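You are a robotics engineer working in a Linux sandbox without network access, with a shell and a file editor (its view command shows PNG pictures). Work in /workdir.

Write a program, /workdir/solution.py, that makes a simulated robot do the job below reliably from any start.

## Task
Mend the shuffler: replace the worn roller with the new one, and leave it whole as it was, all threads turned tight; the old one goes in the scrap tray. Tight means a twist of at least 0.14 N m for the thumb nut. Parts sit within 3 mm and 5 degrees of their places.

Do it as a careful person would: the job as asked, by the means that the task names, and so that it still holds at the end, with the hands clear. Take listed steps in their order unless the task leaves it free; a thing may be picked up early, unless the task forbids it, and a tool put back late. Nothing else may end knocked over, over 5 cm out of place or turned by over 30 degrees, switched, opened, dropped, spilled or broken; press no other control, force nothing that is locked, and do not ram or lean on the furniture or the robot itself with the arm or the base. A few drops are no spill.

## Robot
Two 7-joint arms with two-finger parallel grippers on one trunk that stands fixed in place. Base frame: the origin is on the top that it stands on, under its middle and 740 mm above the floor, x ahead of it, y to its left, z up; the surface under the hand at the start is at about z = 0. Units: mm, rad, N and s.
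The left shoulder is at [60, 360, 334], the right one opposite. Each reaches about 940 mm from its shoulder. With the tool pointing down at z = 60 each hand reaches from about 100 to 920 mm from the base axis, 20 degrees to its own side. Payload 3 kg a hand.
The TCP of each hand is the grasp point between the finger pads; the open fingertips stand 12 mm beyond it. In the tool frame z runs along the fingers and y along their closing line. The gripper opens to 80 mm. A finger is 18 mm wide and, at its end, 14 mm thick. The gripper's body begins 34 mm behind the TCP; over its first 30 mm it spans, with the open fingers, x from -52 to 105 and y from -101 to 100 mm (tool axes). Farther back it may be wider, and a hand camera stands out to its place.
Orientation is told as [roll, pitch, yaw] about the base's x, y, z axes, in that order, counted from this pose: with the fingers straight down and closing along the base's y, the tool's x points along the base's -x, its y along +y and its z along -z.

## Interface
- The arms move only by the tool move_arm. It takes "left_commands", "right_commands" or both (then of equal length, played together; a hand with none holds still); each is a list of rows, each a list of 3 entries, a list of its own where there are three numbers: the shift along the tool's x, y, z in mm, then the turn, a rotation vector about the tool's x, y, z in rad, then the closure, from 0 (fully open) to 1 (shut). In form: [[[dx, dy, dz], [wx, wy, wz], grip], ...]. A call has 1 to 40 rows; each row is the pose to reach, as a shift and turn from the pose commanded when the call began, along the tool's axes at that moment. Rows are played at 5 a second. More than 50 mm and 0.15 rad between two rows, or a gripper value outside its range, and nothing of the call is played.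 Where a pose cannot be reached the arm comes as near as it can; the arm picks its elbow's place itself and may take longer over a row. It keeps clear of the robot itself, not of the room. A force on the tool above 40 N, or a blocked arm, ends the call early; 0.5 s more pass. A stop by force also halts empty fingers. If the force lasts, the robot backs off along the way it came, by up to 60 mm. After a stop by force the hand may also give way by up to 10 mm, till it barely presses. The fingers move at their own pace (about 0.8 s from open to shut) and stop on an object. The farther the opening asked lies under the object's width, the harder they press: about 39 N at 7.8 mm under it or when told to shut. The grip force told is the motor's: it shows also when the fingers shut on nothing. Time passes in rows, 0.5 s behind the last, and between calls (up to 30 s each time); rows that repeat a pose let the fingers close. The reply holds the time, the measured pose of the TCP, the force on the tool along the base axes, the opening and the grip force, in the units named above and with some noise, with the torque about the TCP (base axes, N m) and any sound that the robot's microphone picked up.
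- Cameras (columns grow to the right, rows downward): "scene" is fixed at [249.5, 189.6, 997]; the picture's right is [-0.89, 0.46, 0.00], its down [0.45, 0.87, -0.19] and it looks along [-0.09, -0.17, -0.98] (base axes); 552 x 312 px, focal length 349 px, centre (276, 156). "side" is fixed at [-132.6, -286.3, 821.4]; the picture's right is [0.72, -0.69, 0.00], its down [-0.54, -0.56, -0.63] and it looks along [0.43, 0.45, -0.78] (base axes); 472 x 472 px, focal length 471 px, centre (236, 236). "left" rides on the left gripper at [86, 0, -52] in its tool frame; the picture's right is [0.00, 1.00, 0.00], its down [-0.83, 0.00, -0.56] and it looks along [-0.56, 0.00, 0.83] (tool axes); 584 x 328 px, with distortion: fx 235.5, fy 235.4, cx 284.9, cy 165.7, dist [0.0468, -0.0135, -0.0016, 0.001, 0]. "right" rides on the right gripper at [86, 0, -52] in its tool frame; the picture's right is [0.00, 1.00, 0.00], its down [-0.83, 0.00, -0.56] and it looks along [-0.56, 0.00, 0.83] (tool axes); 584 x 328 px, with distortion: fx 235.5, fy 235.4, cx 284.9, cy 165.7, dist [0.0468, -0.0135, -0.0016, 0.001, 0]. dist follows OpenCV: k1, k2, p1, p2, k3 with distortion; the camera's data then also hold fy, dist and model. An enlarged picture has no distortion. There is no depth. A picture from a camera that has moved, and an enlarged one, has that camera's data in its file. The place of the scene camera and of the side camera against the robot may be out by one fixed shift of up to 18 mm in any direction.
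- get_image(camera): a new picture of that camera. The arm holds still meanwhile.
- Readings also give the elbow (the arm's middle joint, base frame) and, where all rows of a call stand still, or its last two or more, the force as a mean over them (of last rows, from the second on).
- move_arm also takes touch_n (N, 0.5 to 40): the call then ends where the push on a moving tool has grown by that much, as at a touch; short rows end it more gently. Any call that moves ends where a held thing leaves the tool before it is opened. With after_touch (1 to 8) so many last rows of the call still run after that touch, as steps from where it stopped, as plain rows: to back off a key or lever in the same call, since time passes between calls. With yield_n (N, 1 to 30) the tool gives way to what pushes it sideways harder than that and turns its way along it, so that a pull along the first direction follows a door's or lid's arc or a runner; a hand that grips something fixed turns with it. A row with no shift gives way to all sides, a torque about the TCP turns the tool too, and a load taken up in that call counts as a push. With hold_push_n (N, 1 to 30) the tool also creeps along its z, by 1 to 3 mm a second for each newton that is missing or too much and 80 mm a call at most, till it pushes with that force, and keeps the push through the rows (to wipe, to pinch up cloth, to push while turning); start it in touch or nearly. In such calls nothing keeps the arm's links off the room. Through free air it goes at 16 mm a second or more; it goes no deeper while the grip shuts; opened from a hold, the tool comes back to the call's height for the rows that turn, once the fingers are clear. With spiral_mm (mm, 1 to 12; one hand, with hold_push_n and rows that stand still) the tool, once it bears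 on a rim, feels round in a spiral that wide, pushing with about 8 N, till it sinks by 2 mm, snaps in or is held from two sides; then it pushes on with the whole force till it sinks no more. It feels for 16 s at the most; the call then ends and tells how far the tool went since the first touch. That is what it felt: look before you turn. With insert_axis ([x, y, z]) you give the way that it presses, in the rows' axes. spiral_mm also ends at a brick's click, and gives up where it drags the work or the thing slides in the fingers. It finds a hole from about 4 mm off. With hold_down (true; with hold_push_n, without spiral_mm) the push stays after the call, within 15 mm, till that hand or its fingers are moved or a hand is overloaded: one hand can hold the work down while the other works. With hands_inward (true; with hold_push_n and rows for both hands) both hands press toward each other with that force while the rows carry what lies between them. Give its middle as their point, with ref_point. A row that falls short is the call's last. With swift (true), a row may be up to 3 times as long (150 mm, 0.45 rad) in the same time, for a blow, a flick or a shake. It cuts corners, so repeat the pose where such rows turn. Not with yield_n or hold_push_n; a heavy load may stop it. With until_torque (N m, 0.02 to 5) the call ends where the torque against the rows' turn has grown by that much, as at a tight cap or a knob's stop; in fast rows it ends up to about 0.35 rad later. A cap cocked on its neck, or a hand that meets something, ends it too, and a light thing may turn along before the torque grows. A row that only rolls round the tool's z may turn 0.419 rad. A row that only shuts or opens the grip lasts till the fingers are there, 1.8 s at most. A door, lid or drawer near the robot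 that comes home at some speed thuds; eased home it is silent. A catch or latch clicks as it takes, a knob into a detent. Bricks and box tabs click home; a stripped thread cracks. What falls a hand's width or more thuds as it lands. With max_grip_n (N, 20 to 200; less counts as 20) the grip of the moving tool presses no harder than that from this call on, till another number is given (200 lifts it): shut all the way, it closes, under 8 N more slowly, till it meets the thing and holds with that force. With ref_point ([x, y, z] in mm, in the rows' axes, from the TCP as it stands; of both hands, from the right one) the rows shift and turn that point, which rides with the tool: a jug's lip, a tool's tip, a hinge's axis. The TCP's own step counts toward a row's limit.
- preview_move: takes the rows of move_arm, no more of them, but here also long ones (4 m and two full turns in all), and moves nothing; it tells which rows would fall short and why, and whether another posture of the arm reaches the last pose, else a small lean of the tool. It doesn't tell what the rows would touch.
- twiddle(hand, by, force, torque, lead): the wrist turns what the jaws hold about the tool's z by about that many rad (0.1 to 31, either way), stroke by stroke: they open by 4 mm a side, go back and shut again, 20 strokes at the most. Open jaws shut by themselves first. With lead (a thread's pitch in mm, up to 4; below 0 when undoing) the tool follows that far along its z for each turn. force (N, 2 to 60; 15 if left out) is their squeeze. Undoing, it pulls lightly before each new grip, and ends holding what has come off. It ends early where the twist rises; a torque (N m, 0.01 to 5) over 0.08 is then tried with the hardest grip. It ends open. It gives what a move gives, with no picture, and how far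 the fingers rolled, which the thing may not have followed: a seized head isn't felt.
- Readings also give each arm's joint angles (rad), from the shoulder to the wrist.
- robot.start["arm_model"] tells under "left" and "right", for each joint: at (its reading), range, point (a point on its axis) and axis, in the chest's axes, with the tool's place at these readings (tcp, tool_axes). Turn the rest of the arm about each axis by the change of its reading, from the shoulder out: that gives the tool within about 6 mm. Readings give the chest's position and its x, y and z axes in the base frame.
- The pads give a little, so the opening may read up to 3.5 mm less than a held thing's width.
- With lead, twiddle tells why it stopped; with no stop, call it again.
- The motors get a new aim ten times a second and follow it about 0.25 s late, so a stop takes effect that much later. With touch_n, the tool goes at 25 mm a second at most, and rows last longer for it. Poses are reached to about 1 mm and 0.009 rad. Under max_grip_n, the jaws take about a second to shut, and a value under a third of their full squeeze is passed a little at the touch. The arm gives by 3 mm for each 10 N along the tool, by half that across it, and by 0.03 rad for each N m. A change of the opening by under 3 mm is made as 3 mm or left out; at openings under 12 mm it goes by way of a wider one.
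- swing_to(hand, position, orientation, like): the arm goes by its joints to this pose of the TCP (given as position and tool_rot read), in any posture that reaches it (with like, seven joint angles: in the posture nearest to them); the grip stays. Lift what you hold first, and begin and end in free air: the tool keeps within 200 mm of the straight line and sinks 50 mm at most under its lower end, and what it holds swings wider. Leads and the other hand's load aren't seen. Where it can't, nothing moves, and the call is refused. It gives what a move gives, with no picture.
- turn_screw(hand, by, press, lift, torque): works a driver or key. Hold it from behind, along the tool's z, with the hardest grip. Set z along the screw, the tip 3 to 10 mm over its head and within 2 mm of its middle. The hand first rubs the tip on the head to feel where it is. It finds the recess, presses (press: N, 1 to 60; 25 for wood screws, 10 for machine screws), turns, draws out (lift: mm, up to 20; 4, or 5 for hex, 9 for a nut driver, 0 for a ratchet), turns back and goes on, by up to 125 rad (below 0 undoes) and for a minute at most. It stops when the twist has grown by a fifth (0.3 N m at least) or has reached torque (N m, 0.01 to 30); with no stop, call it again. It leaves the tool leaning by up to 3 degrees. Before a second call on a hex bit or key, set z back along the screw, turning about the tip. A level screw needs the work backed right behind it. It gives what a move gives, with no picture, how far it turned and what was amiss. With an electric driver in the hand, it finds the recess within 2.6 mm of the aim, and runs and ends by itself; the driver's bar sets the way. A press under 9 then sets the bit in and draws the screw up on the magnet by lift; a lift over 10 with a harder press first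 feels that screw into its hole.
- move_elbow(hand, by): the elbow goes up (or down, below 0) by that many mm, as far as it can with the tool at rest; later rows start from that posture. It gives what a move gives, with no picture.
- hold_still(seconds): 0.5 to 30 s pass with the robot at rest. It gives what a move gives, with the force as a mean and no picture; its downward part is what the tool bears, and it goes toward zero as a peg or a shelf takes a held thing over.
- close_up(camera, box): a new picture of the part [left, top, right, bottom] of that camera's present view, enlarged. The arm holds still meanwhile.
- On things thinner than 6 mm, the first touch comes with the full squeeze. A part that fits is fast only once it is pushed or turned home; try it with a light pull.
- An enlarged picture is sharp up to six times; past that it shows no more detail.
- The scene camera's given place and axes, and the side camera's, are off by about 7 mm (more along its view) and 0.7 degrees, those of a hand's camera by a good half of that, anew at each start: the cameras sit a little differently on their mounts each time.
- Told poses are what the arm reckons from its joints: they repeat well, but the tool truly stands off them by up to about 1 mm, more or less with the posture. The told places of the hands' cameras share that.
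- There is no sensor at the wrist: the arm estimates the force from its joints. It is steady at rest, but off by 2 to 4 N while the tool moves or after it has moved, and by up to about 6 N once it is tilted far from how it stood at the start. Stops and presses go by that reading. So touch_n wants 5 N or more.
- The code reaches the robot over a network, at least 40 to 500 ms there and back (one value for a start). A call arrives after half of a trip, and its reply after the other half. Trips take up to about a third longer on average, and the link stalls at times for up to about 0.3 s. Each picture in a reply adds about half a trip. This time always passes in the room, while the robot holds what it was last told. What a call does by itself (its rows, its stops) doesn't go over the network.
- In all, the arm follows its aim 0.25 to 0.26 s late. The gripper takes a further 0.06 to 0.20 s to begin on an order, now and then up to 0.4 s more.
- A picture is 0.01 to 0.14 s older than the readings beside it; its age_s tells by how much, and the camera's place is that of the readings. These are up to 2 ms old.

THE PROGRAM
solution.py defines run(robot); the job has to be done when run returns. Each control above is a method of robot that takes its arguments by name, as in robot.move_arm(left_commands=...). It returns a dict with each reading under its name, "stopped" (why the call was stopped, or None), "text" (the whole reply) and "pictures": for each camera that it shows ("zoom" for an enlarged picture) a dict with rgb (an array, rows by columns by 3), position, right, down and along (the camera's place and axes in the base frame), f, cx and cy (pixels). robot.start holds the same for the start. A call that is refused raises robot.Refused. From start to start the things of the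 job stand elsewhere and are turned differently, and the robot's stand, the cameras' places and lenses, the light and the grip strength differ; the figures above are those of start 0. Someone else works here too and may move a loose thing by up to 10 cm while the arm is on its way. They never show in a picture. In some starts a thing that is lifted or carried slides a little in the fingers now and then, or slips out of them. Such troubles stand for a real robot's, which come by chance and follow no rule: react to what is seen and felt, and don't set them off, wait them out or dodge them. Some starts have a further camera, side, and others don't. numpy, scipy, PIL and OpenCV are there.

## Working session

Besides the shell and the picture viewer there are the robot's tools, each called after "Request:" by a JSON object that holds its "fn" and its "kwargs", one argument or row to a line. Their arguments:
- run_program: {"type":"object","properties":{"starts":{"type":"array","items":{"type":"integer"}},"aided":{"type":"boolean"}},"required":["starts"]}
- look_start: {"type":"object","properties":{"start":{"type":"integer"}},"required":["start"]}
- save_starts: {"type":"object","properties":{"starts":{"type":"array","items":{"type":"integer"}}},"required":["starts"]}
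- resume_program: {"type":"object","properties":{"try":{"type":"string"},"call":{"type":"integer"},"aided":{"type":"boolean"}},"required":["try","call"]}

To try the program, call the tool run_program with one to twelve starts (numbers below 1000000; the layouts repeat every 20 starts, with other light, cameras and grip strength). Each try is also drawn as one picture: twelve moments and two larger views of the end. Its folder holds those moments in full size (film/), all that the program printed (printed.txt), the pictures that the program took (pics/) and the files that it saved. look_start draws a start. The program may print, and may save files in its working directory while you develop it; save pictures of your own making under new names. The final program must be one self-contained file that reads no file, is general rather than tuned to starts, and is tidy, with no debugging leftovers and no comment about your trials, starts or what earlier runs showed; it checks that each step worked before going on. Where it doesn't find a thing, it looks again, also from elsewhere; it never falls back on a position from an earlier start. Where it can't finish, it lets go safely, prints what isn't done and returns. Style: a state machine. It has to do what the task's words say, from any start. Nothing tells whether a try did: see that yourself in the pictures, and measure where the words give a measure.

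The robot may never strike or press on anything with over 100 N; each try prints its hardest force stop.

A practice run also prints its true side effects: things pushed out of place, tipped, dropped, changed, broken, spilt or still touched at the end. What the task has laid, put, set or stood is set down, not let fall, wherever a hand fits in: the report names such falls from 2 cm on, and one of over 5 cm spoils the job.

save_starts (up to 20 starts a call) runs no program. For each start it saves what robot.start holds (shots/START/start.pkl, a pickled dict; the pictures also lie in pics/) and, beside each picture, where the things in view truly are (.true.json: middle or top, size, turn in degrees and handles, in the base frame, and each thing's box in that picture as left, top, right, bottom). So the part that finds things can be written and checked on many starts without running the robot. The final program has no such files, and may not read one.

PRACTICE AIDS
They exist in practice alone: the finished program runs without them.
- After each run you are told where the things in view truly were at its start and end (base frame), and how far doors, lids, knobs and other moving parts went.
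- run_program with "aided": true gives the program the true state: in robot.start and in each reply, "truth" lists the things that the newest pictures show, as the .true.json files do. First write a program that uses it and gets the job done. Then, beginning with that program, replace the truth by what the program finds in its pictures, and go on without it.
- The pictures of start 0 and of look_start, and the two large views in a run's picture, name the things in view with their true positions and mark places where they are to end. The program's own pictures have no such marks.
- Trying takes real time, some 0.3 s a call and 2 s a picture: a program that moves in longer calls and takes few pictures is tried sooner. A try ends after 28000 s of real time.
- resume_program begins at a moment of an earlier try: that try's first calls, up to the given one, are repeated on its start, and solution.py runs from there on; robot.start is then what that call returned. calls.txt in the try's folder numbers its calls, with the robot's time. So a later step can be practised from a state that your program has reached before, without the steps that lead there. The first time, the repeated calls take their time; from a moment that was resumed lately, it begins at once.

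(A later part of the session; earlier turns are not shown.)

```bash
cd /workdir; cat src/c_arm.py src/d_world.py
```

```text
# ---------------------------------------------------------------- the arm

# A stance is the tool's [x, y, z, roll, pitch, yaw] as the robot tells it, with the yaw unwrapped.
TOOL_DOWN = pose(turn=np.pi * Y)
OPENING = 80.0
YAW_RANGE = (-1.95, 3.5)
FOLDED, STRETCHED = 218.0, 700.0


class Retry(Exception):
    """A step did not work out; the state is entered again."""


class NoWay(Retry):
    """None of the poses in question can be reached."""


def tool_at(stance):
    return pose(stance[:3], Rotation.from_euler("xyz", stance[3:]).as_rotvec()) @ TOOL_DOWN


def stance_of(tool, yaw):
    """The stance of this tool pose whose yaw is nearest to the given one."""
    stance = np.r_[tool[:3, 3], Rotation.from_matrix((tool @ TOOL_DOWN)[:3, :3]).as_euler("xyz")]
    stance[5] = yaw + wrap(stance[5] - yaw)
    return stance


def raised(stance, by):
    return stance + np.r_[0, 0, by, 0, 0, 0]


def backed(stance, by):
    return stance - np.r_[by * tool_at(stance)[:3, 2], 0, 0, 0]


def between(stances, step, turn, sink=np.inf):
    """Stances along straight lines through the given ones, without the first, in steps no larger than these."""
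    out = []
    for a, b in zip(stances, stances[1:]):
        count = int(max(length((b - a)[:3]) / step, np.abs((b - a)[3:]).sum() / turn, (a - b)[2] / sink)) + 1
        out += [a + (b - a) * k / count for k in range(1, count + 1)]
    return out


class Arm:
    """One arm and its last readings. Moves are made from where the tool was last measured."""

    def __init__(self, robot, side):
        self.robot, self.side, self.reply = robot, side, robot.start
        self.shoulder = np.array(robot.start["arm_model"][side]["point"][1]) + robot.start["chest position"]
        self.closure = 0.0

    def read(self, name):
        return np.array(self.reply[f"{self.side}_{name}"], float)

    @property
    def width(self):
        return float(self.read("grip_width"))

    @property
    def stance(self):
        stance = np.r_[self.read("position"), self.read("tool_rot")]
        yaw = self.bearing(stance) - self.read("joint angles")[6]
        stance[5] = yaw + wrap(stance[5] - yaw)
        return stance

    @property
    def place(self):
        return tool_at(self.stance)

    def bearing(self, point):
        return np.arctan2(point[1] - self.shoulder[1], point[0] - self.shoulder[0])

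    def span(self, stance):
        """The distance from the shoulder to the wrist."""
        along = tool_at(stance)[:3, 2]
        inward = self.shoulder - (stance[:3] - 207 * along)
        return length(inward - 88 * unit(inward - along * (inward @ along)))

    def stance_for(self, tool):
        """The stance of this tool pose, or None where the wrist can't turn so far or the arm folds too tightly."""
        middle = self.bearing(tool[:3, 3]) + np.mean(YAW_RANGE)
        stance = stance_of(tool, middle)
        turns = tool[2, 2] < -0.3 and abs(stance[5] - middle) < np.ptp(YAW_RANGE) / 2
        return stance if turns and FOLDED + 12 < self.span(stance) < STRETCHED else None

    def call(self, name, **arguments):
        self.reply = getattr(self.robot, name)(**arguments)
        return self.reply["stopped"]

    def rows(self, stances):
        here, rows, last = inverse(self.place), [], np.zeros(3)
        for stance in stances:
            shift, turn = np.split(twist_of(here @ tool_at(stance)), 2)
            last = min(turn, turn - 2 * np.pi * unit(turn), key=lambda other: length(other - last))
            rows.append([shift.tolist(), last.tolist(), self.closure])
        return rows

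    def play(self, rows, **options):
        return self.call("move_arm", **{f"{self.side}_commands": rows}, **options)

    def reaches(self, stances):
        stances = between([self.stance] + list(stances), 250, 0.8)
        rows = self.rows(stances[::-(len(stances) // 41 + 1)][::-1])
        return "fall short" not in self.robot.preview_move(**{f"{self.side}_commands": rows})["text"]

    def move(self, stances, step=45.0, rest=1, **options):
        """Go through the stances, slowly where the way leads down. Tells why the arm stopped early, or None."""
        todo = between([self.stance] + list(stances), step, 0.14, 15.0)
        todo += todo[-1:] * rest
        while todo:
            batch = list(itertools.takewhile(lambda stance: abs(stance[5] - todo[0][5]) < 2.7, todo[:40]))
            stopped = self.play(self.rows(batch), **options)
            if stopped or length((self.stance - batch[-1])[:3]) > 12:
                return stopped or "the arm fell short"
            todo = todo[len(batch):]
        return None

    def open_to(self, width):
        self.closure = float(np.clip(1 - width / OPENING, 0, 1))
        return self.play([[[0, 0, 0], [0, 0, 0], self.closure]] * 2)

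    def raise_elbow(self):
        """Bring the elbow back up where it has sagged to one side."""
        ahead = unit((backed(self.stance, 207)[:3] - self.shoulder) * (1, 1, 0))
        if abs(np.cross(Z, ahead) @ (self.read("elbow") - self.shoulder)) > 90:
            self.call("move_elbow", hand=self.side, by=300)

    def settle(self):
        return self.call("hold_still", seconds=0.5)


# ---------------------------------------------------------------- what is known of the things

class Thing:
    """A part. Its pose is told in the frame of its carrier: another thing, the arm, or the table (None).
    The key is the colour by which it is found. Its levels are the heights at which it can stand, and its
    level is None while it lies in some other way. A round part has an axis."""

    def __init__(self, name, solids, key=None, levels=(0.0,), axis=None, carrier=None, local=None):
        self.name, self.key, self.axis = name, key, axis
        self.levels, self.level = levels, levels[0]
        self.carrier, self.local = carrier, local
        self.shape(solids)

    def shape(self, solids):
        self.solids = solids
        step = max(3.0, np.ptp(edge_points(solids, 10), axis=0).max() / 30)
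        top, colours = top_view(solids, step)
        self.cloud = np.vstack([edge_points(solids, step), top[colours != "table"]])

    @property
    def known(self):
        return self.local is not None and getattr(self.carrier, "known", True)

    @property
    def place(self):
        return self.local if self.carrier is None else self.carrier.place @ self.local

    def put(self, place, carrier=None):
        self.carrier = carrier
        self.local = place if carrier is None else inverse(carrier.place) @ place

    def lie(self, place):
        """Note that it lies loose. Near a pose in which it can stand, it is taken to stand."""
        if self.axis is not None:
            place = levelled(place, self.axis)
        level = min(self.levels, key=lambda z: abs(z - place[2, 3]))
        self.level = level if abs(level - place[2, 3]) < 2.5 and place[2, 2] > np.cos(0.15) else None
        self.put(place if self.level is None else upright(*place[:2, 3], level, yaw_of(place)))

    def steady(self, spread):
        """The spread without the turn about its axis, which no picture shows."""
        return spread if self.axis is None else spread * np.r_[1, 1, 1, 1.001 - self.axis]


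# ---------------------------------------------------------------- moving clear of the things

HUB = np.array([340.0, 20.0])
CEILING = 450.0


class Mover:
    """The right arm among the things that it knows of."""

    def __init__(self, robot):
        self.robot, self.arm = robot, Arm(robot, "right")
        self.things, self.portable = [], []
        self.lost, self.held_width = None, 0.0
        self.aimed, self.botched = self.arm.stance, []
        outline = edge_points(STAND, 12)
        foot = outline[(outline[:, 2] == 0) & (outline[:, 1] > 200)]
        border = np.array([(FAR_X, y, 0) for y in range(RIGHT_Y, 600, 20)] + [(x, RIGHT_Y, 0) for x in range(0, FAR_X, 20)])
        self.fixtures = np.vstack([outline] + [foot + z * Z for z in range(12, 400, 12)]
                                  + [border + z * Z for z in range(0, 760, 20)])

    @property
    def held(self):
        return next((thing for thing in self.things if thing.carrier is self.arm), None)

    def family(self, thing):
        return [thing] + [other for other in self.things if other.carrier is thing]

    def detach(self, thing):
        """What was told in the thing's frame stays where it is."""
        for other in self.family(thing)[1:]:
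            other.put(other.place)

    def around(self, without=()):
        return [thing for thing in self.things if thing.known and thing not in without and thing is not self.held]

    def parts(self, without=()):
        return [(thing.solids, thing.place) for thing in self.around(without)]

    def clouds(self, without=()):
        return np.vstack([np.zeros((0, 3))] + [apply(thing.place, thing.cloud) for thing in self.around(without)])

    def obstacles(self, without=()):
        return np.vstack([self.fixtures, self.clouds(without)])

    def clearance(self, obstacles, margin, width=None):
        """A test of stances: the fingers keep this margin from the obstacles and the table, the hand 2 mm more.
        The load counts with the fingers, unless these are to be taken at another width."""
        tips = fingers(self.arm.width if width is None else width)
        if self.held and width is None:
            tips += placed(self.held.solids, self.held.local)
        groups = [(solids, edge_points(solids, 12), need) for solids, need in ((tips, margin), (HAND, margin + 2))]

        def clear(stance):
            tool = tool_at(stance)
            if any((points @ tool[2, :3]).min() + tool[2, 3] < need for _, points, need in groups):
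                return False
            near = apply(inverse(tool), obstacles[length(obstacles - stance[:3]) < 300])
            for solids, points, need in groups:
                inside = np.all((near > points.min(axis=0) - need) & (near < points.max(axis=0) + need), axis=1)
                if gap(solids, near[inside]) < need:
                    return False
            return True
        return clear

    def skim(self, corners, clear):
        """The way through the corners, lifted over what stands in it; None where that is too high."""
        way = np.array(corners[:1] + between(corners, 20, 0.15))
        for stance in way:
            while not clear(stance):
                stance[2] += 15
                if stance[2] > CEILING:
                    return None
        way[:, 2] = maximum_filter1d(way[:, 2], 3)
        return way

    def route(self, goal, onward=()):
        """A clear way to the goal from which the arm also reaches the onward stances. A load is carried low.
        Where the straight way fails, the hand does its turning nearer to the middle of the table, and at last
        it first steps away from the left arm."""
        here, clouds = self.arm.stance, self.clouds()
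        roomy, narrow = (self.clearance(clouds, margin) for margin in (18 if self.held else 12, 2))
        off_fixtures = self.clearance(self.fixtures, 0)
        height = (min if self.held else max)(here[2], goal[2])
        for rise, swerve, sidestep in ((0, 0, 0), (0, 110, 0), (60, 170, 0), (150, 230, 0), (0, 110, 35)):
            start = here + np.r_[sidestep * unit(here[:2] - LEFT_BASE), 0, 0, 0, 0]
            up, over = raised(start, height + rise - start[2]), raised(goal, height + rise - goal[2])
            for stance in (up, over):
                stance[:2] += unit(HUB - stance[:2]) * min(swerve, length(HUB - stance[:2]))
            way = self.skim([start, up, over, goal] if swerve else [up, over], roomy)
            if way is None or not all(off_fixtures(stance) and self.arm.span(stance) > FOLDED for stance in way[1:]):
                continue
            way[0, 2], way[-1, 2] = max(way[0, 2], start[2]), max(way[-1, 2], goal[2])
            bends = np.r_[True, length(np.diff(way, 2, axis=0)) > 1e-6, True]
            aside = between([here, start], 8, 1) if sidestep else []
            path = [*aside, *way[bends], goal]
            if all(map(narrow, aside + between(path[-2:], 15, 1))) and self.arm.reaches(path + list(onward)):
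                return path
        return None

    def go(self, stances, **options):
        stopped = self.arm.move(stances, **options)
        self.check_load()
        if stopped:
            raise Retry(f"the arm stopped on its way: {stopped}")

    def visit(self, options):
        """Go to the first of the options that can be reached; one that has gone wrong before comes last. Each is
        a list of stances, of which only the first is gone to, and a tag that the caller gets back."""
        def untried():
            for option in itertools.islice(options, 40):
                if any(length((option[0][-1] - other) * (1, 1, 1, 60, 60, 60)) < 7 for other in self.botched):
                    tried.append(option)
                else:
                    yield option

        tried = []
        self.arm.raise_elbow()
        self.check_load()
        for stances, tag in itertools.chain(untried(), tried):
            path = self.route(stances[0], stances[1:])
            if path:
                self.aimed = stances[-1]
                self.go(path)
                return tag
        raise NoWay("there is no clear way there")

    def check_load(self):
        thing = self.held
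        if thing and (self.arm.width < self.held_width - 4 or "left the tool" in (self.arm.reply["stopped"] or "")):
            self.lose(thing)
            raise Retry(f"the {thing.name} slipped out of the fingers")

    def lose(self, thing):
        """Note that the thing has to be sought; till then it is taken to lie right under its last place."""
        self.detach(thing)
        place = thing.place
        drop = cast(self.parts([thing]), place[:3, 3] + CEILING * Z, -Z[None])[0][0]
        floor = max(place[2, 3] + CEILING - drop, 0)
        thing.lie(upright(*place[:2, 3], floor + thing.levels[-1], yaw_of(place)))
        self.lost = thing


# ---------------------------------------------------------------- looking

CAMERA_TILT = 0.598
LOOKOUTS = np.array([(335, -60, 400, 0, 0.4, 1.3), (335, 180, 400, 0, 0.4, 1.3), (300, 280, 310, 0, 0, 1.7),
                     (240, 60, 380, 0, 0.2, 2.4), (500, 0, 400, 0, 0.2, 0.6), (440, -280, 400, 0, 0.4, 0.2)])
# Heights of what a fallen part may lie on, and turns that it may have taken.
LEDGES = (0, 17, 36, 55, 70, 83)
TUMBLES = [tilt * np.array([np.cos(heading), np.sin(heading), 0])
           for tilt, count in ((0, 1), (0.45, 4), (1.4, 8), (np.pi, 1), (2.2, 6))
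           for heading in np.arange(count) * 2 * np.pi / count]


class Looker(Mover):
    """The arm with its camera: finds and measures the things."""

    def __init__(self, robot):
        super().__init__(robot)
        self.gains, self.mount = np.ones(3), np.eye(4)
        self.lens = Picture(robot.start["pictures"]["right"], self.gains)
        self.told_camera = inverse(self.arm.place) @ self.lens.told

    def camera_at(self, tool):
        """The hand camera's geometry with the tool at this pose."""
        self.lens.camera = tool @ self.told_camera @ self.mount
        return self.lens

    def hand_parts(self, tool):
        """The fingers and their load with the tool at this pose."""
        return [(fingers(self.arm.width), tool)] + ([(self.held.solids, tool @ self.held.local)] if self.held else [])

    def model(self, thing):
        """The thing's solids together with those of what it carries."""
        return thing.solids + [solid for other in self.family(thing)[1:] for solid in placed(other.solids, other.local)]

    def focus(self, thing):
        """Points on the thing that a picture of it should show."""
        cloud = thing.cloud[np.abs(thing.cloud[:, 0]) < 67]
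        cloud = cloud[cloud[:, 2] > cloud[:, 2].max() - 40]
        return apply(thing.place, cloud[::len(cloud) // 60 + 1])

    def snap(self, points=None, margin=12.0):
        """A picture of the hand camera, enlarged on these points if any are given."""
        self.arm.settle()
        self.check_load()
        lens = self.camera_at(self.arm.place)
        low, high = np.zeros(2), lens.size
        if points is not None:
            pixels, depth = lens.project(points)
            border = margin * lens.f / max(depth.min(), 50)
            low = np.clip(pixels.min(axis=0) - border, 0, lens.size - 60)
            high = np.clip(pixels.max(axis=0) + border, low + 60, lens.size)
        reply = self.robot.close_up(camera="right", box=[int(v) for v in (*low, *high)])
        return Picture(reply["pictures"]["zoom"], self.gains, self.mount, self.hand_parts(self.arm.place))

    def lookouts(self, stances=LOOKOUTS):
        """Wide pictures from those of the stances that can be reached."""
        for stance in stances:
            path = self.route(stance)
            if path:
                self.go(path)
                yield self.snap()

    def fixed_views(self):
        """Pictures of the cameras that stand in the room."""
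        for name, raw in self.robot.start["pictures"].items():
            if name not in ("left", "right"):
                raw = self.robot.close_up(camera=name, box=[0, 0, *raw["rgb"].shape[1::-1]])["pictures"]["zoom"]
                yield Picture(raw, white_balance(Picture(raw, 1.0)))

    def viewpoints(self, thing, taken, slant):
        """Stances from which the camera sees the thing, best first: near the present yaw, far from the yaws
        taken, and looking at this slant from the vertical."""
        points, clear, options = self.focus(thing), self.clearance(self.obstacles(), 10), []
        distance, yaw = 135 + 0.5 * np.ptp(points, axis=0)[:2].max(), self.arm.stance[5]
        for turn, pitch, ahead, aside, further in itertools.product(
                np.arange(-8, 8) * np.pi / 8, (0, 0.35, -0.25, 0.65), (0.3, 0.05), (0, 0.5, -0.5), (1, 1.4)):
            crowding = sum(max(0, 1.5 - abs(wrap(yaw + turn - other))) for other in taken)
            cost = (0.4 * abs(turn) + 2 * crowding + 0.5 * abs(pitch) + abs(aside) + 2 * further
                    + 2 * abs(CAMERA_TILT - ahead - pitch - slant))
            options.append((cost, yaw + turn, pitch, ahead, aside, further))
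        for _, turn, pitch, ahead, aside, further in sorted(options):
            tool = tool_at(np.array([0, 0, 0, 0, pitch, turn]))
            sight = unit(np.array([-np.sin(CAMERA_TILT - ahead), aside, np.cos(CAMERA_TILT - ahead)]))
            tool[:3, 3] = points.mean(axis=0) - apply(tool, self.told_camera[:3, 3] + further * distance * sight)
            stance = self.arm.stance_for(tool)
            if stance is None or not clear(stance):
                continue
            lens = self.camera_at(tool)
            screens = self.parts(self.family(thing)) + self.hand_parts(tool) + [(STAND, np.eye(4))]
            free = cast(screens, lens.eye, points - lens.eye)[0] > 0.9
            if np.mean(lens.shows(lens.project(points)[0], 8)) > 0.95 and np.mean(free) > 0.75:
                yield [stance], None

    def view(self, thing, taken, margin=12.0, slant=0.3):
        """A picture of the thing from a side that is not yet among those taken."""
        self.visit(self.viewpoints(thing, taken, slant))
        taken.append(self.arm.stance[5])
        return self.snap(self.focus(thing), margin)

    def fit_thing(self, thing, pictures, guess, spread, reaches, mount=None):
        others = self.parts(self.family(thing))
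        return fit(pictures, self.model(thing), guess, thing.steady(spread), others, reaches, mount)

    def spot(self, thing, pictures, duds=()):
        """Search pictures, each by itself, for a thing on the table. Tells whether it was found."""
        solids, others = self.model(thing), self.parts(self.family(thing)) + list(duds)
        key = "red" if any(solid.colour == "red" for solid in solids) else thing.key
        found, score = best(search([picture], solids, key, others, thing.level or thing.levels[-1])
                            for picture in pictures)
        if score > 0.45:
            thing.lie(found)
        return score > 0.45

    def find(self, thing, duds=()):
        """Look all over the table for the thing, until a picture shows it."""
        for picture in itertools.chain(self.lookouts(), self.fixed_views()):
            if self.spot(thing, [picture], duds):
                return
        raise Retry(f"the {thing.name} is not to be seen")

    def locate(self, thing):
        """Find a small part that has fallen or been moved, however it lies and whatever it lies on."""
        duds = []
        for _ in range(8):
            pictures, taken = [], []
            with contextlib.suppress(NoWay):
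                while len(pictures) < 3:
                    pictures.append(self.view(thing, taken, 80, 0.6))
            if pictures:
                alike = duds + [(other.solids, other.place) for other in self.around([thing])
                                if other.key in (thing.key, "cream")]
                found, score = best(search(pictures, thing.solids, thing.key, alike, thing.levels[-1] + ledge)
                                    for ledge in LEDGES)
                if score > 0.25 and length((found - thing.place)[:2, 3]) > 40:
                    thing.put(found)
                    self.lose(thing)
                    continue
                roughs = [found, thing.place] if score > 0.25 else [thing.place]
                place, share = best(self.tumbled(thing, pictures, roughs), enough=0.85)
                if share > 0.55:
                    return thing.lie(place)
            duds.append(([Cylinder("plain", 30, (-12, 25))], upright(*thing.place[:3, 3])))
            self.find(thing, duds)
        raise Retry(f"the {thing.name} is not to be seen")

    def tumbled(self, thing, pictures, roughs):
        """Fits that start from rough poses turned over in many ways. One that floats or is sunk counts less."""
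        middle = pose(thing.cloud.mean(axis=0))
        beneath = [solid for solids, T in self.parts([thing]) for solid in placed(solids, T)]
        for rough, turn in itertools.product(roughs, TUMBLES):
            guess = rough @ middle @ pose(turn=turn) @ inverse(middle)
            found, share, _ = self.fit_thing(thing, pictures, guess, 4 * LOOSE, (10, 7, 5, 3, 2, 1, 1))
            points = apply(found, thing.cloud)
            support = min(points[:, 2].min(), gap(beneath, points))
            yield found, share - max(abs(support) - 4.5 - np.ptp(thing.levels), 0) / 10

    def confirm(self, thing, picture, earlier=()):
        """Whether the picture shows the thing about where it was. The pose of one that stands is refined."""
        def refit(pictures, guess, reaches):
            return self.fit_thing(thing, pictures, upright(*guess[:2, 3], thing.level, yaw_of(guess)), FLAT, reaches)[:2]

        if thing.level is None:
            return self.fit_thing(thing, [picture], thing.place, LOOSE / 10, WIDENING[0])[1] > 0.45
        found, share = best((refit([picture], thing.place, reaches) for reaches in WIDENING), enough=0.85)
        points = self.focus(thing)
        moved = length(apply(found @ inverse(thing.place), points) - points).max()
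        if share < 0.45 or moved > (4 if earlier else 20):
            return False
        if earlier:
            found = refit([*earlier, picture], found, WIDENING[0])[0]
        thing.put(upright(*found[:3, 3], yaw_of(found)))
        return True

    def measure(self, thing, views=2):
        """Measure a loose thing from several sides; seek it where it has moved. Gives the pictures."""
        for attempt in range(4):
            pictures, taken = [], []
            while len(pictures) < views:
                picture = self.view(thing, taken)
                if not self.confirm(thing, picture, pictures):
                    break
                pictures.append(picture)
            else:
                return pictures
            if attempt < 2 and thing.level is not None and self.spot(thing, [self.snap()]):
                continue
            if thing in self.portable:
                self.lose(thing)
                raise Retry(f"the {thing.name} does not lie as it did")
            self.find(thing)
        raise Retry(f"the {thing.name} could not be measured")

    def glance(self, thing):
        """Bring the thing's pose up to date, from where the hand is if that will do."""
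        if not self.confirm(thing, self.snap()):
            self.measure(thing, 1)
```

```bash
cd /workdir; cat src/e_hands.py
```

```text
# ---------------------------------------------------------------- taking, laying and seating parts

HOVER, LIFT = 35.0, 22.0
LOOSENED = 13.0
IN_HAND = np.array([4, 0.2, 4, 0.003, 0.2, 0.003])
# Ways in which a held thing may have slid and turned between the pads.
SLIDES = [pose((x, 0, z), turn * Y) for turn in (0, 0.35, -0.35, 0.7, -0.7) for z in (0, 4, 8) for x in (0, 5, -5)]


def level_pitch(held):
    """The tool's pitch at which a thing is upright that has this pose in the tool's frame."""
    return np.arctan2(held[0, 2], 1e-3 - held[2, 2])


class Grip:
    """A way to hold a part: the tool's pose in the part's frame, and the widths round the part and, give or take
    the play, on it. The hand may come with a turn that is no part of the hold, such as one round a roller's axis."""

    def __init__(self, tool, opening, width, turn=np.eye(4), play=3.0):
        self.tool, self.opening, self.width, self.turn, self.play = tool, opening, width, turn, play

    def on(self, place):
        return place @ self.turn @ self.tool


class Handler(Looker):
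    """The arm with its fingers: takes parts, lays them down and seats them."""

    def approach(self, tool, clear, hover=HOVER):
        """The stances over this tool pose, at it and lifted off it, if the way in is clear."""
        goal = self.arm.stance_for(tool)
        if goal is None or not clear(goal):
            return None
        above = raised(goal, hover) if self.held else backed(goal, hover)
        if self.arm.span(above) < FOLDED + 12 or not all(map(clear, between([goal, above], 12, 1))):
            return None
        return [above, goal, raised(goal, LIFT)]

    def aim(self, tool):
        return stance_of(tool, self.arm.stance[5])

    def feel(self, goal, force=5.0, step=3.0):
        """Go slowly toward the goal until something is in the way; a stop that doesn't repeat is passed.
        Tells how far the goal is off."""
        for _ in range(4):
            before = self.arm.stance
            stopped = self.arm.move([goal], step=step, rest=0, touch_n=force)
            self.check_load()
            after = self.arm.stance
            if not stopped or length((after - before)[:3]) < 1 or length((after - goal)[:3]) < 5:
                break
        return length((after - goal)[:3])

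    def withdraw(self):
        self.go([backed(self.arm.stance, HOVER + 10)])

    def release(self):
        self.arm.open_to(self.held_width + LOOSENED)
        self.withdraw()

    # ------------------------------------------------------------ taking

    def reach_round(self, thing, grips):
        """Bring the open fingers round the thing with the first of the grips that can be had."""
        base = thing.carrier or thing
        pictures = self.measure(base)
        obstacles = self.obstacles([thing])
        clears = {opening: self.clearance(obstacles, 1, opening) for opening in {grip.opening for grip in grips}}
        self.arm.open_to(grips[0].opening)
        options = ((self.approach(grip.on(thing.place), clears[grip.opening]), grip) for grip in grips)
        grip = self.visit(option for option in options if option[0])
        if abs(self.arm.width - grip.opening) > 3:
            self.arm.open_to(grip.opening)
        if not self.confirm(base, self.snap(self.focus(base)), pictures):
            raise Retry(f"the {base.name} is not where it was")
        goal = self.aim(grip.on(thing.place))
        self.go([backed(goal, 20)], rest=0)
        if self.feel(goal, force=7.0, step=5.0) > 3.5:
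            self.withdraw()
            raise Retry(f"the fingers met something at the {thing.name}")
        return grip

    def shut_on(self, thing, grip):
        """Shut the fingers, which centre and square the thing between them."""
        self.arm.open_to(0)
        if abs(self.arm.width - grip.width) > grip.play:
            self.arm.open_to(grip.opening)
            self.withdraw()
            raise Retry(f"the fingers did not get the {thing.name}")
        self.held_width = self.arm.width

    def take(self, thing, grips):
        grip = self.reach_round(thing, grips)
        self.shut_on(thing, grip)
        error = twist_of(inverse(self.arm.place) @ grip.on(thing.place))
        self.detach(thing)
        before = thing.carrier, thing.local
        thing.carrier, thing.local = self.arm, pose(error[:3] * (1, 0, 1), error[3:] * Y) @ inverse(grip.tool)
        if not self.lift():
            thing.carrier, thing.local = before
            self.release()
            raise Retry(f"the {thing.name} sticks")

    def lift(self):
        """Lift the held thing clear, or leave it where it is if it resists. Tells whether it came."""
        gripped = self.arm.stance
        stopped = self.arm.move([raised(gripped, LIFT)], step=4.0, rest=0, touch_n=9.0)
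        self.check_load()
        stuck = stopped and self.arm.stance[2] < gripped[2] + LIFT - 5
        self.arm.move([gripped if stuck else raised(gripped, 2 * LIFT)], step=3.0 if stuck else 15.0)
        self.check_load()
        return not stuck

    def check_hold(self):
        """Measure how the held thing sits in the fingers, where it may have slid."""
        thing = self.held
        picture, tool = self.snap(apply(thing.place, thing.cloud)), self.arm.place
        picture.screens = picture.screens[:1]
        solids, others, points = placed(thing.solids, thing.local), self.parts(), apply(thing.local, thing.cloud)

        def trial(slide):
            found, share, _ = fit([picture], solids, tool @ slide, IN_HAND, others, (4, 2, 1, 1))
            return found, share - length(apply(found, points) - apply(tool, points)).mean() / 60

        found, score = best(map(trial, SLIDES), enough=0.6)
        if score > 0.42:
            thing.put(found @ thing.local, self.arm)

    # ------------------------------------------------------------ setting down

    def carry(self, places, hover, base=None, pictures=()):
        """Bring the held thing over the first of these places, on the base or the table, that can be had.
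        Gives that place and the stance in which the thing is there."""
        def tool(place):
            return (base.place @ place if base else place) @ inverse(thing.local)

        thing = self.held
        self.check_hold()
        shut, loose = (self.clearance(self.obstacles(), 1, min(self.held_width + by, OPENING)) for by in (0, LOOSENED))
        options = ((self.approach(tool(place), lambda at: loose(at) and shut(at), hover), place) for place in places)
        place = self.visit(option for option in options if option[0])
        if base and not self.confirm(base, self.snap(), pictures):
            raise Retry(f"the {base.name} is not where it was")
        self.check_hold()
        return place, self.aim(tool(place))

    def free_spots(self, thing):
        """Some points of the table with room for the thing, those first that are handy and leave the hand room."""
        obstacles, size = self.clouds(), length(thing.cloud[:, :2]).max()
        spots = np.array([(x, y) for x in range(240, 560, 20) for y in range(-420, 260, 20)], float)
        gaps = np.array([length(obstacles[:, :2] - spot) for spot in spots]) - size
        cramped = np.maximum(35 + 0.35 * obstacles[:, 2] - gaps, 0).max(axis=1)
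        folded = np.maximum(400 - length(spots - self.arm.shoulder[:2]), 0)
        chosen = []
        for k in np.argsort(length(spots - HUB) + 2.5 * folded + 20 * cramped):
            if len(chosen) < 12 and gaps[k].min() > 12 and all(length(spots[k] - other) > 55 for other in chosen):
                chosen.append(spots[k])
        return chosen

    def layings(self, spots, floor, frame=np.eye(4)):
        """Poses of the held thing, within the frame, over the spots with its lowest point on the floor. It is
        tilted no more than the hand needs, and turned as little as may be."""
        thing, level = self.held, level_pitch(self.held.local)
        pitches = sorted([level, *np.arange(-0.52, 0.95, 0.07)], key=lambda pitch: abs(wrap(pitch - level)))
        for pitch, spot in itertools.product(pitches, spots):
            yaws = self.arm.bearing(apply(frame, (*spot, 0))) + np.linspace(*YAW_RANGE, 15)[1:-1]
            for yaw in yaws[np.argsort(np.abs(yaws - self.arm.stance[5]))]:
                place = tool_at(np.array([0, 0, 0, 0, pitch, yaw - yaw_of(frame)])) @ thing.local
                place[:3, 3] = *spot, floor - (thing.cloud @ place[2, :3]).min()
                yield place

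    def lay(self, places, base=None, pictures=()):
        """Set the held thing down at one of the places, and see how it lies there."""
        thing = self.held
        _, goal = self.carry(places, 45, base, pictures)
        self.go([raised(goal, 25)], rest=0)
        if self.feel(raised(goal, -6)) > 15:
            if self.arm.reply["stopped"] and not base:
                solids = placed(thing.solids, np.eye(4), "plain")
                self.things.append(Thing("something", solids, local=shifted(thing.place, -10 * Z)))
            self.go([raised(self.arm.stance, 35)])
            raise Retry(f"the {thing.name} does not come down")
        place = thing.place
        if place[2, 2] > 0.8:
            place = upright(*place[:2, 3], thing.levels[-1] + (TRAY_FLOOR if base else 0), yaw_of(place))
        thing.lie(place)
        self.release()
        if thing.level is None:
            self.locate(thing)
        else:
            self.measure(thing, 1)

    def lay_aside(self):
        self.lay(self.layings(self.free_spots(self.held), 0.0))

    def seat(self, base, pictures, seats, entry):
        """Lower the held thing into the first of these seats on the base that can be had; it enters a seat
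        this far above it. Where the hold suits none of them, the thing is laid aside to be taken anew."""
        thing = self.held
        try:
            _, goal = self.carry(seats, entry + 25, base, pictures)
        except NoWay:
            self.lay_aside()
            raise Retry(f"the {thing.name} has to be taken another way")
        self.go([raised(goal, entry + 14)], rest=0)
        self.feel(raised(goal, entry + 4), force=8.0, step=4.0)
        self.feel(raised(goal, -6), step=2.0)
        if self.arm.stance[2] - goal[2] > 2.5:
            down = self.arm.place[:3, :3].T @ -Z
            self.arm.play(self.arm.rows([self.arm.stance]), hold_push_n=8, spiral_mm=3, insert_axis=down.tolist())
            self.check_load()
        if not -4.5 < self.arm.stance[2] - goal[2] < 2.5:
            self.go([raised(goal, entry + 25)])
            raise Retry(f"the {thing.name} does not go into its seat")
```

```bash
cd /workdir; cat src/f_job.py
```

```text
# ---------------------------------------------------------------- the job

def from_above(x, y, z, yaw, pitch=0.0, back=0.0):
    """The tool at a point of a part, drawn back along its own axis."""
    return tool_at(np.array([x, y, z, 0, pitch, yaw])) @ pose(-back * Z)


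def both_ways(angles):
    return [sign * angle for angle in angles for sign in ((1, -1) if angle else (1,))]


def easiest_first(rated):
    return [grip for _, grip in sorted(rated, key=lambda entry: entry[0])]


def roller_grips():
    """Holds on a roller, each with its awkwardness. Where room is short the hand leans and pitches, keeps to
    one end, takes the axle by its ends, or comes askew, which turns the roller a little as the fingers shut."""
    for pitch, lean, skew, along, yaw in itertools.product(
            (0, 0.2, -0.2, -0.35, 0.45, 0.6, 0.72), both_ways((0, 0.12, 0.22, 0.31)), both_ways((0, 0.18, 0.33)),
            both_ways((0, 8)), QUARTERS):
        tool = from_above(0, along, 0, yaw, pitch, 5 if max(abs(pitch), abs(lean)) < 0.3 else 7)
        opening = 42 if skew else 34 if abs(lean) > 0.3 else 38
        yield (np.abs([pitch, lean, skew, along]) @ (2, 1, 5, 0.03),
               Grip(tool, opening, 21, pose(turn=skew * Z) @ pose(turn=lean * Y)))
    for lean, yaw in itertools.product(both_ways((0, 0.3, 0.55)), (0, np.pi)):
        yield 1.1 + abs(lean), Grip(from_above(0, 0, 0, yaw, 0, 5), OPENING, 2 * AXLE_HALF, pose(turn=lean * Y))


def fallen_nut_grips(place):
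    """Holds on a nut however it lies, each with its awkwardness. The best let it be set down most nearly upright.
    Where room is short the fingers come askew and square it as they shut, or take it by its ends or its shank."""
    for yaw, pitch, lean in itertools.product(
            np.arctan2(place[1, 2], place[0, 2]) + TWELFTHS,
            (-0.45, -0.38, -0.3, -0.15, 0, 0.2, 0.4, 0.6, 0.7, 0.77, 0.85), both_ways((0, 0.2, 0.4))):
        tool = tool_at(np.array([0, 0, 0, lean, pitch, yaw])) @ pose(-2 * Z)
        closing = place[:3, :3].T @ tool[:3, 1]
        by_ends = abs(closing[2]) > 0.7
        middle = pose((NUT_HEIGHT / 2 if by_ends else NUT_HEAD) * Z)
        skew = np.arctan2(closing[2], length(closing[:2])) - by_ends * np.sign(closing[2]) * np.pi / 2
        turn = middle @ pose(turn=skew * unit(np.cross(closing, Z))) @ inverse(middle)
        for rise in range(0, 24 if place[2, 2] < -0.9 else 12, 2):
            hold = inverse(place @ turn) @ shifted(tool, (place @ middle)[:3, 3] + rise * Z)
            tilt = 4 + abs(pitch) if by_ends else abs(wrap(level_pitch(inverse(hold)) - 0.2))
            yield (tilt + 2 * abs(skew) + abs(lean) + 0.02 * rise + (rise > 10),
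                   Grip(hold, 42 if by_ends or abs(skew) > 0.3 else 38, 19, turn, play=7))


QUARTERS = (np.pi / 2, -np.pi / 2)
TWELFTHS = np.arange(12) * np.pi / 6
ROLLER_GRIPS = easiest_first(roller_grips())
FEEDER_GRIPS = [Grip(from_above(WALL_X, 0, WALL_TOP - 10, yaw, pitch, 2), 36, 12)
                for pitch in (0, 0.25, -0.25, 0.5, 0.7) for yaw in QUARTERS]
NUT_GRIPS = [Grip(from_above(0, 0, NUT_HEIGHT, yaw), 38, 21) for yaw in TWELFTHS]

FEEDER_SEAT = pose(SEAT_Z * Z)
NUT_SEATS = [pose((0, side * STUD_Y, SEAT_Z + PLATE)) for side in SIDES]
IN_SEAT = np.array([3, 3, 5, 0.03, 0.03, 0.03])
THREAD_LENGTH, LEAD_IN, PITCH = 6.5, 5.0, 1.0
TIGHT = 0.22
PARKING = [(420, 560, 0.5), (250, 720, 1.1), (60, 770, 1.57), (-140, 710, 2.1)]
ATTEMPTS = 16


class State(enum.Enum):
    """The steps, each with what it has to get done. RECOVER breaks in after any trouble with the parts."""
    PARK = "moving the left arm out of the way"
    SURVEY = "finding the things"
    CALIBRATE = "measuring the shuffler"
    UNSCREW = "taking off the thumb nuts"
    OPEN = "taking off the card feeder"
    SCRAP = "putting the worn roller in the scrap tray"
    FIT_ROLLER = "fitting the new roller"
    CLOSE = "putting the card feeder back"
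    SCREW = "screwing the thumb nuts tight"
    INSPECT = "checking the work"
    RECOVER = "seeing how things stand"
    DONE = "nothing"


class Job(Handler):

    def __init__(self, robot):
        super().__init__(robot)
        studs = [solid for side in SIDES for solid in placed(STUD, pose((0, side * STUD_Y, STUD_TOP)))]
        self.shuffler = Thing("shuffler", SHUFFLER + studs, "green")
        self.feeder = Thing("card feeder", FEEDER, "red", carrier=self.shuffler, local=FEEDER_SEAT)
        self.nuts = [Thing("thumb nut", SEATED_NUT, "brass", axis=Z, carrier=self.shuffler, local=seat)
                     for seat in NUT_SEATS]
        self.worn, self.sound = (
            Thing(name, ANY_ROLLER, key, (TRAY_FLOOR + ROLLER_RADIUS, ROLLER_RADIUS), Y, self.shuffler, pose((x, 0, SLOT_Z)))
            for name, key, x in (("worn roller", "drab", SLOT_X), ("sound roller", "orange", -SLOT_X)))
        self.new = Thing("new roller", ROLLER, "orange", (REST_Z, ROLLER_RADIUS), Y)
        self.rest = Thing("roller rest", REST, carrier=self.new, local=pose(-REST_Z * Z))
        self.tray = Thing("scrap tray", TRAY, "blue")
        self.leaflet = Thing("leaflet", LEAFLET, "cream")
        self.portable = [self.feeder, *self.nuts, self.worn, self.new]
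        self.things = [self.shuffler, *self.portable, self.sound, self.rest, self.tray, self.leaflet]
        self.slot = None
        self.tight = []

    def run(self):
        state, troubled, failures = State.PARK, False, collections.Counter()
        while state is not State.DONE:
            step = State.RECOVER if troubled else state
            try:
                state, troubled = getattr(self, step.name.lower())() or state, False
            except (Retry, self.robot.Refused) as trouble:
                print(f"While {step.value}: {trouble}.")
                troubled = state not in (State.PARK, State.SURVEY, State.CALIBRATE)
                self.botched.append(self.aimed)
                failures[step] += 1
                if failures[step] >= ATTEMPTS:
                    return self.give_up(state)
        self.leave()
        print("The shuffler is mended.")

    def give_up(self, state):
        """Say what is left, and set down what is held: on a free spot, or else on whatever is under it."""
        steps = list(State)
        print("Not done:", "; ".join(step.value for step in steps[steps.index(state):-2]) + ".")
        with contextlib.suppress(Retry, self.robot.Refused):
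            if self.held:
                self.lay_aside()
        with contextlib.suppress(Retry, self.robot.Refused):
            if self.held:
                self.feel(raised(self.arm.stance, -self.arm.stance[2]))
                self.held.lie(self.held.place)
                self.release()
        self.leave()

    def leave(self):
        """Take the hand up and away from the things."""
        with contextlib.suppress(Retry, self.robot.Refused):
            self.visit(([stance], None) for stance in LOOKOUTS)

    # ------------------------------------------------------------ the states; each gives the next, or None to stay

    def park(self):
        left = Arm(self.robot, "left")
        above = left.stance
        above[2] = 400
        stopped = left.move([above] + [np.array([x, y, 400, 0, 0, yaw]) for x, y, yaw in PARKING])
        if stopped:
            raise Retry(stopped)
        self.go([raised(self.arm.stance, 400 - self.arm.stance[2])])
        return State.SURVEY

    def survey(self):
        self.visit(([stance], None) for stance in LOOKOUTS)
        self.gains = self.gains * white_balance(self.snap())
        pictures = [self.snap(), *self.lookouts(LOOKOUTS[1:2])]
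        found, score = search(pictures, LEAFLET, "cream", yaws=np.radians(np.arange(-150, -29, 15)))
        if score > 0.3:
            self.leaflet.put(fit(pictures, LEAFLET, found, 3 * FLAT, (), (30, 20, 12, 8))[0])
        pictures += self.lookouts(LOOKOUTS[2:3])
        for thing in (self.shuffler, self.tray, self.new):
            if not self.spot(thing, pictures):
                self.find(thing)
        return State.CALIBRATE

    def calibrate(self):
        """Measure the shuffler from all round, and with it how the camera sits on the hand."""
        shuffler, pictures, taken = self.shuffler, [], []
        for _ in range(4):
            pictures.append(self.view(shuffler, taken))
            found, share, _ = self.fit_thing(shuffler, pictures[-1:], shuffler.place, FLAT * (1, 1, 10, 1, 1, 1),
                                             (14, 9, 6, 4, 2, 1))
            if share < 0.45:
                self.find(shuffler)
                raise Retry("the shuffler is not where it was")
            shuffler.put(upright(*found[:2, 3], 0, yaw_of(found)))
        found, share, mount = self.fit_thing(shuffler, pictures, shuffler.place, FLAT, (12, 8, 5, 3, 2, 1, 1), self.mount)
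        if share < 0.55:
            raise Retry("the views of the shuffler do not agree")
        self.mount = mount
        shuffler.put(found)
        return State.UNSCREW

    def unscrew(self):
        nut = self.held or min(self.nuts, key=lambda nut: (self.stands_aside(nut), nut.carrier is self.shuffler))
        if self.stands_aside(nut):
            return State.OPEN
        if nut.carrier is self.shuffler:
            self.turn_off(nut)
        elif not self.held:
            self.take(nut, self.nut_grips(nut))
        self.set_up(nut)

    def open(self):
        if self.stands_aside(self.feeder):
            return State.SCRAP
        if not self.held:
            self.take(self.feeder, self.feeder_grips())
        self.lay_aside()

    def scrap(self):
        if self.slot is None:
            self.tell_rollers()
        pictures = self.measure(self.tray)
        if self.scrapped():
            return State.FIT_ROLLER
        if not self.held:
            self.take(self.worn, ROLLER_GRIPS)
        self.worn.shape(WORN_ROLLER)
        spots = [(0, 0), (18, 0), (-18, 0), (0, 7), (0, -7)]
        self.lay(self.layings(spots, TRAY_FLOOR, self.tray.place), self.tray, pictures)

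    def fit_roller(self):
        if self.new.carrier is self.shuffler:
            self.check_seated(self.new)
            return State.CLOSE
        pictures = self.measure(self.shuffler)
        if not self.held:
            self.take(self.new, ROLLER_GRIPS)
        self.seat(self.shuffler, pictures, [self.slot, self.slot @ pose(turn=np.pi * Z)], 9.5)
        self.new.carrier, self.new.local = self.shuffler, self.slot
        self.release()

    def close(self):
        if self.feeder.carrier is self.shuffler:
            self.check_seated(self.feeder)
            return State.SCREW
        pictures = self.measure(self.shuffler)
        if not self.held:
            self.take(self.feeder, self.feeder_grips())
        self.seat(self.shuffler, pictures, [FEEDER_SEAT], STUD_TOP - SEAT_Z)
        self.feeder.carrier, self.feeder.local = self.shuffler, FEEDER_SEAT
        self.release()

    def screw(self):
        loose = [nut for nut in self.nuts if nut not in self.tight]
        if not loose:
            return State.INSPECT
        nut = self.held or max(loose, key=lambda nut: nut.carrier is self.shuffler)
        if nut.carrier is self.shuffler:
            self.reach_round(nut, self.nut_grips(nut))
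        else:
            self.start_on_stud(nut)
        tight = self.tighten(nut)
        height = self.sighted(nut)[2, 3] - NUT_SEATS[0][2, 3]
        self.on_thread(nut, height)
        if not tight:
            raise Retry("a thumb nut is not tight yet")
        if height > 1.5:
            self.turn_off(nut)
            raise Retry("a thumb nut jammed before it was home")
        self.on_thread(nut, 0)
        self.tight.append(nut)

    def inspect(self):
        self.measure(self.tray)
        self.measure(self.worn, 1)
        return State.DONE if self.scrapped() else State.SCRAP

    def recover(self):
        """Get the hand clear, see where the shuffler stands now, and seek what was lost."""
        self.arm.move([raised(self.arm.stance, np.clip(130 - self.arm.stance[2], 0, 30))])
        self.check_load()
        if not self.held:
            self.arm.open_to(40)
        with contextlib.suppress(NoWay):
            self.glance(self.shuffler)
        thing = self.lost
        if thing:
            self.measure(self.shuffler)
            self.locate(thing)
            self.lost = None
        if thing is self.new and thing.level == REST_Z:
            self.rest.carrier, self.rest.local = thing, pose(-REST_Z * Z)
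        if thing in self.nuts:
            x, y, height = (inverse(self.shuffler.place @ self.seat_of(thing)) @ thing.place)[:3, 3]
            if np.hypot(x, y) < 3 and -3 < height < THREAD_LENGTH + LEAD_IN and thing.place[2, 2] > 0.9:
                self.on_thread(thing, height)

    # ------------------------------------------------------------ parts of the steps

    def stands_aside(self, thing):
        return thing.carrier is None and thing.level is not None

    def scrapped(self):
        """Whether the worn roller lies within the tray."""
        x, y, z = (inverse(self.tray.place) @ self.worn.place)[:3, 3]
        return self.worn.carrier is None and abs(x) < 54 and abs(y) < 39 and z < TRAY_FLOOR + ROLLER_RADIUS + 4

    def handiest(self, thing, grips):
        """The grips in the order of how little the wrist has to turn for them."""
        yaw = self.arm.bearing(thing.place[:3, 3]) + np.mean(YAW_RANGE)
        return sorted(grips, key=lambda grip: abs(wrap(yaw_of(grip.on(thing.place) @ TOOL_DOWN) - yaw)))

    def nut_grips(self, nut):
        return self.handiest(nut, NUT_GRIPS) + ([] if nut.carrier else easiest_first(fallen_nut_grips(nut.place)))

    def feeder_grips(self):
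        """Those grips come first with which the hand fits at the feeder's seat too."""
        clear = self.clearance(self.obstacles([self.feeder]), 1, FEEDER_GRIPS[0].opening)
        seat = self.shuffler.place @ FEEDER_SEAT
        return sorted(FEEDER_GRIPS, key=lambda grip: self.approach(grip.on(seat), clear) is None)

    def set_up(self, nut):
        """Stand a nut on the table. Where the hold won't let it stand, it is laid on its side for a better one."""
        def useful(place):
            heading = np.arctan2(place[1, 2], place[0, 2])
            head = apply(upright(*place[:2, 3], 0, heading), NUT_HEAD * X)
            return place[2, 2] > 0.9 or any(self.approach(from_above(*head[:2], 29, heading + turn, pitch), clear)
                                            for turn, pitch in ((0, 0.8), (np.pi, -0.35)))

        clear = self.clearance(self.obstacles(), 12, NUT_GRIPS[0].opening)
        self.lay(filter(useful, self.layings(self.free_spots(nut), 0.0)))
        if not self.stands_aside(nut):
            raise Retry("a thumb nut does not stand upright yet")

    def seat_of(self, nut):
        """The seat nearest to the nut."""
        return min(NUT_SEATS, key=lambda seat: length((self.shuffler.place @ seat - nut.place)[:2, 3]))

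    def on_thread(self, nut, height):
        """Note that the nut is on the nearest stud, so far above its seat."""
        nut.carrier, nut.local = self.shuffler, shifted(self.seat_of(nut), np.clip(height, 0, THREAD_LENGTH) * Z)
        nut.shape(SEATED_NUT)

    def square_round(self, nut, centre):
        """Set the open fingers upright round the nut, at the height of its head."""
        self.arm.open_to(NUT_GRIPS[0].opening - 4)
        self.go([np.r_[centre, nut.place[2, 3] + NUT_HEIGHT, 0, 0, self.arm.stance[5]]], step=5.0)

    def twiddle(self, nut, way, **options):
        """Turn the nut down (way 1) or up (way -1) for one call. Tells why that stopped, or None."""
        stopped = self.arm.call("twiddle", hand="right", by=31 * way, lead=PITCH * way, **options)
        turns = self.arm.reply.get("fingers rolled", 0) / (2 * np.pi)
        self.on_thread(nut, (nut.local - self.seat_of(nut))[2, 3] - PITCH * turns)
        if not stopped:
            self.square_round(nut, self.arm.stance[:2])
        return stopped

    def turn_off(self, nut):
        """Turn a nut off its stud, and hold it."""
        grip = self.reach_round(nut, self.nut_grips(nut))
        for _ in range(12):
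            if self.twiddle(nut, -1, force=35) and self.arm.read("gripper_force") > 5:
                self.arm.open_to(0)
                nut.shape(NUT)
                nut.carrier, nut.local, self.held_width = self.arm, inverse(grip.tool), max(self.arm.width, grip.width - 1)
                if self.lift():
                    return self.glance(self.shuffler)
                self.on_thread(nut, THREAD_LENGTH - PITCH)
                self.square_round(nut, self.arm.stance[:2])
        self.withdraw()
        raise Retry("a thumb nut does not come off")

    def start_on_stud(self, nut):
        """Put a nut on the tip of a free stud, and leave the fingers square round it."""
        pictures = self.measure(self.shuffler)
        if not self.held:
            self.take(nut, self.nut_grips(nut))
        if nut.local[2, 2] > -np.cos(0.35):
            self.set_up(nut)
            raise Retry("a thumb nut had to be set upright")
        taken = [self.seat_of(other) for other in self.tight]
        tip = shifted(next(seat for seat in NUT_SEATS if all(seat is not other for other in taken)), THREAD_LENGTH * Z)
        self.seat(self.shuffler, pictures, [tip @ pose(turn=turn * Z) for turn in TWELFTHS], LEAD_IN)
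        self.on_thread(nut, THREAD_LENGTH)
        square = np.r_[apply(nut.place, NUT_HEIGHT * Z), 0, 0, self.arm.stance[5]]
        if length((self.arm.stance - square) * (1, 1, 0.6, 60, 60, 0)) > 2:
            self.square_round(nut, square[:2])

    def tighten(self, nut):
        """Turn the nut between the fingers down, and let go of it. Tells whether its twist rose far enough."""
        for _ in range(12):
            stopped = self.twiddle(nut, 1, force=20, torque=TIGHT)
            if stopped:
                break
        self.arm.open_to(NUT_GRIPS[0].opening)
        self.withdraw()
        return "torque asked for" in (stopped or "")

    def tell_rollers(self):
        """Of the two rollers in the shuffler, the sound one is orange."""
        picture, tints = self.measure(self.shuffler, 1)[0], []
        for roller in (self.worn, self.sound):
            crest = apply(roller.place, [(0, y, ROLLER_RADIUS / 2) for y in range(-12, 13, 2)])
            tints.append(sample(picture.tint("orange"), picture.project(crest)[0][None]).mean())
        if abs(tints[0] - tints[1]) < 0.3:
            raise Retry("the rollers look alike")
        if tints[0] > tints[1]:
            self.worn.local, self.sound.local = self.sound.local, self.worn.local
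        self.sound.shape(ROLLER)
        self.slot = self.worn.local

    def sighted(self, thing):
        """The pose, in the shuffler's frame, in which a part is seen that was just left on it."""
        pictures = self.measure(self.shuffler)
        found, share = best((self.fit_thing(thing, pictures, thing.place, IN_SEAT, reaches)[:2] for reaches in WIDENING),
                            enough=0.8)
        if share < 0.4:
            thing.shape(NUT if thing in self.nuts else thing.solids)
            self.lose(thing)
            raise Retry(f"the {thing.name} is not seen in its place")
        return inverse(self.shuffler.place) @ found

    def check_seated(self, thing):
        found = self.sighted(thing)
        if length(apply(found, thing.cloud) - apply(thing.local, thing.cloud)).max() > 3:
            thing.lie(self.shuffler.place @ found)
            raise Retry(f"the {thing.name} does not sit in its place")


def run(robot):
    Job(robot).run()
```

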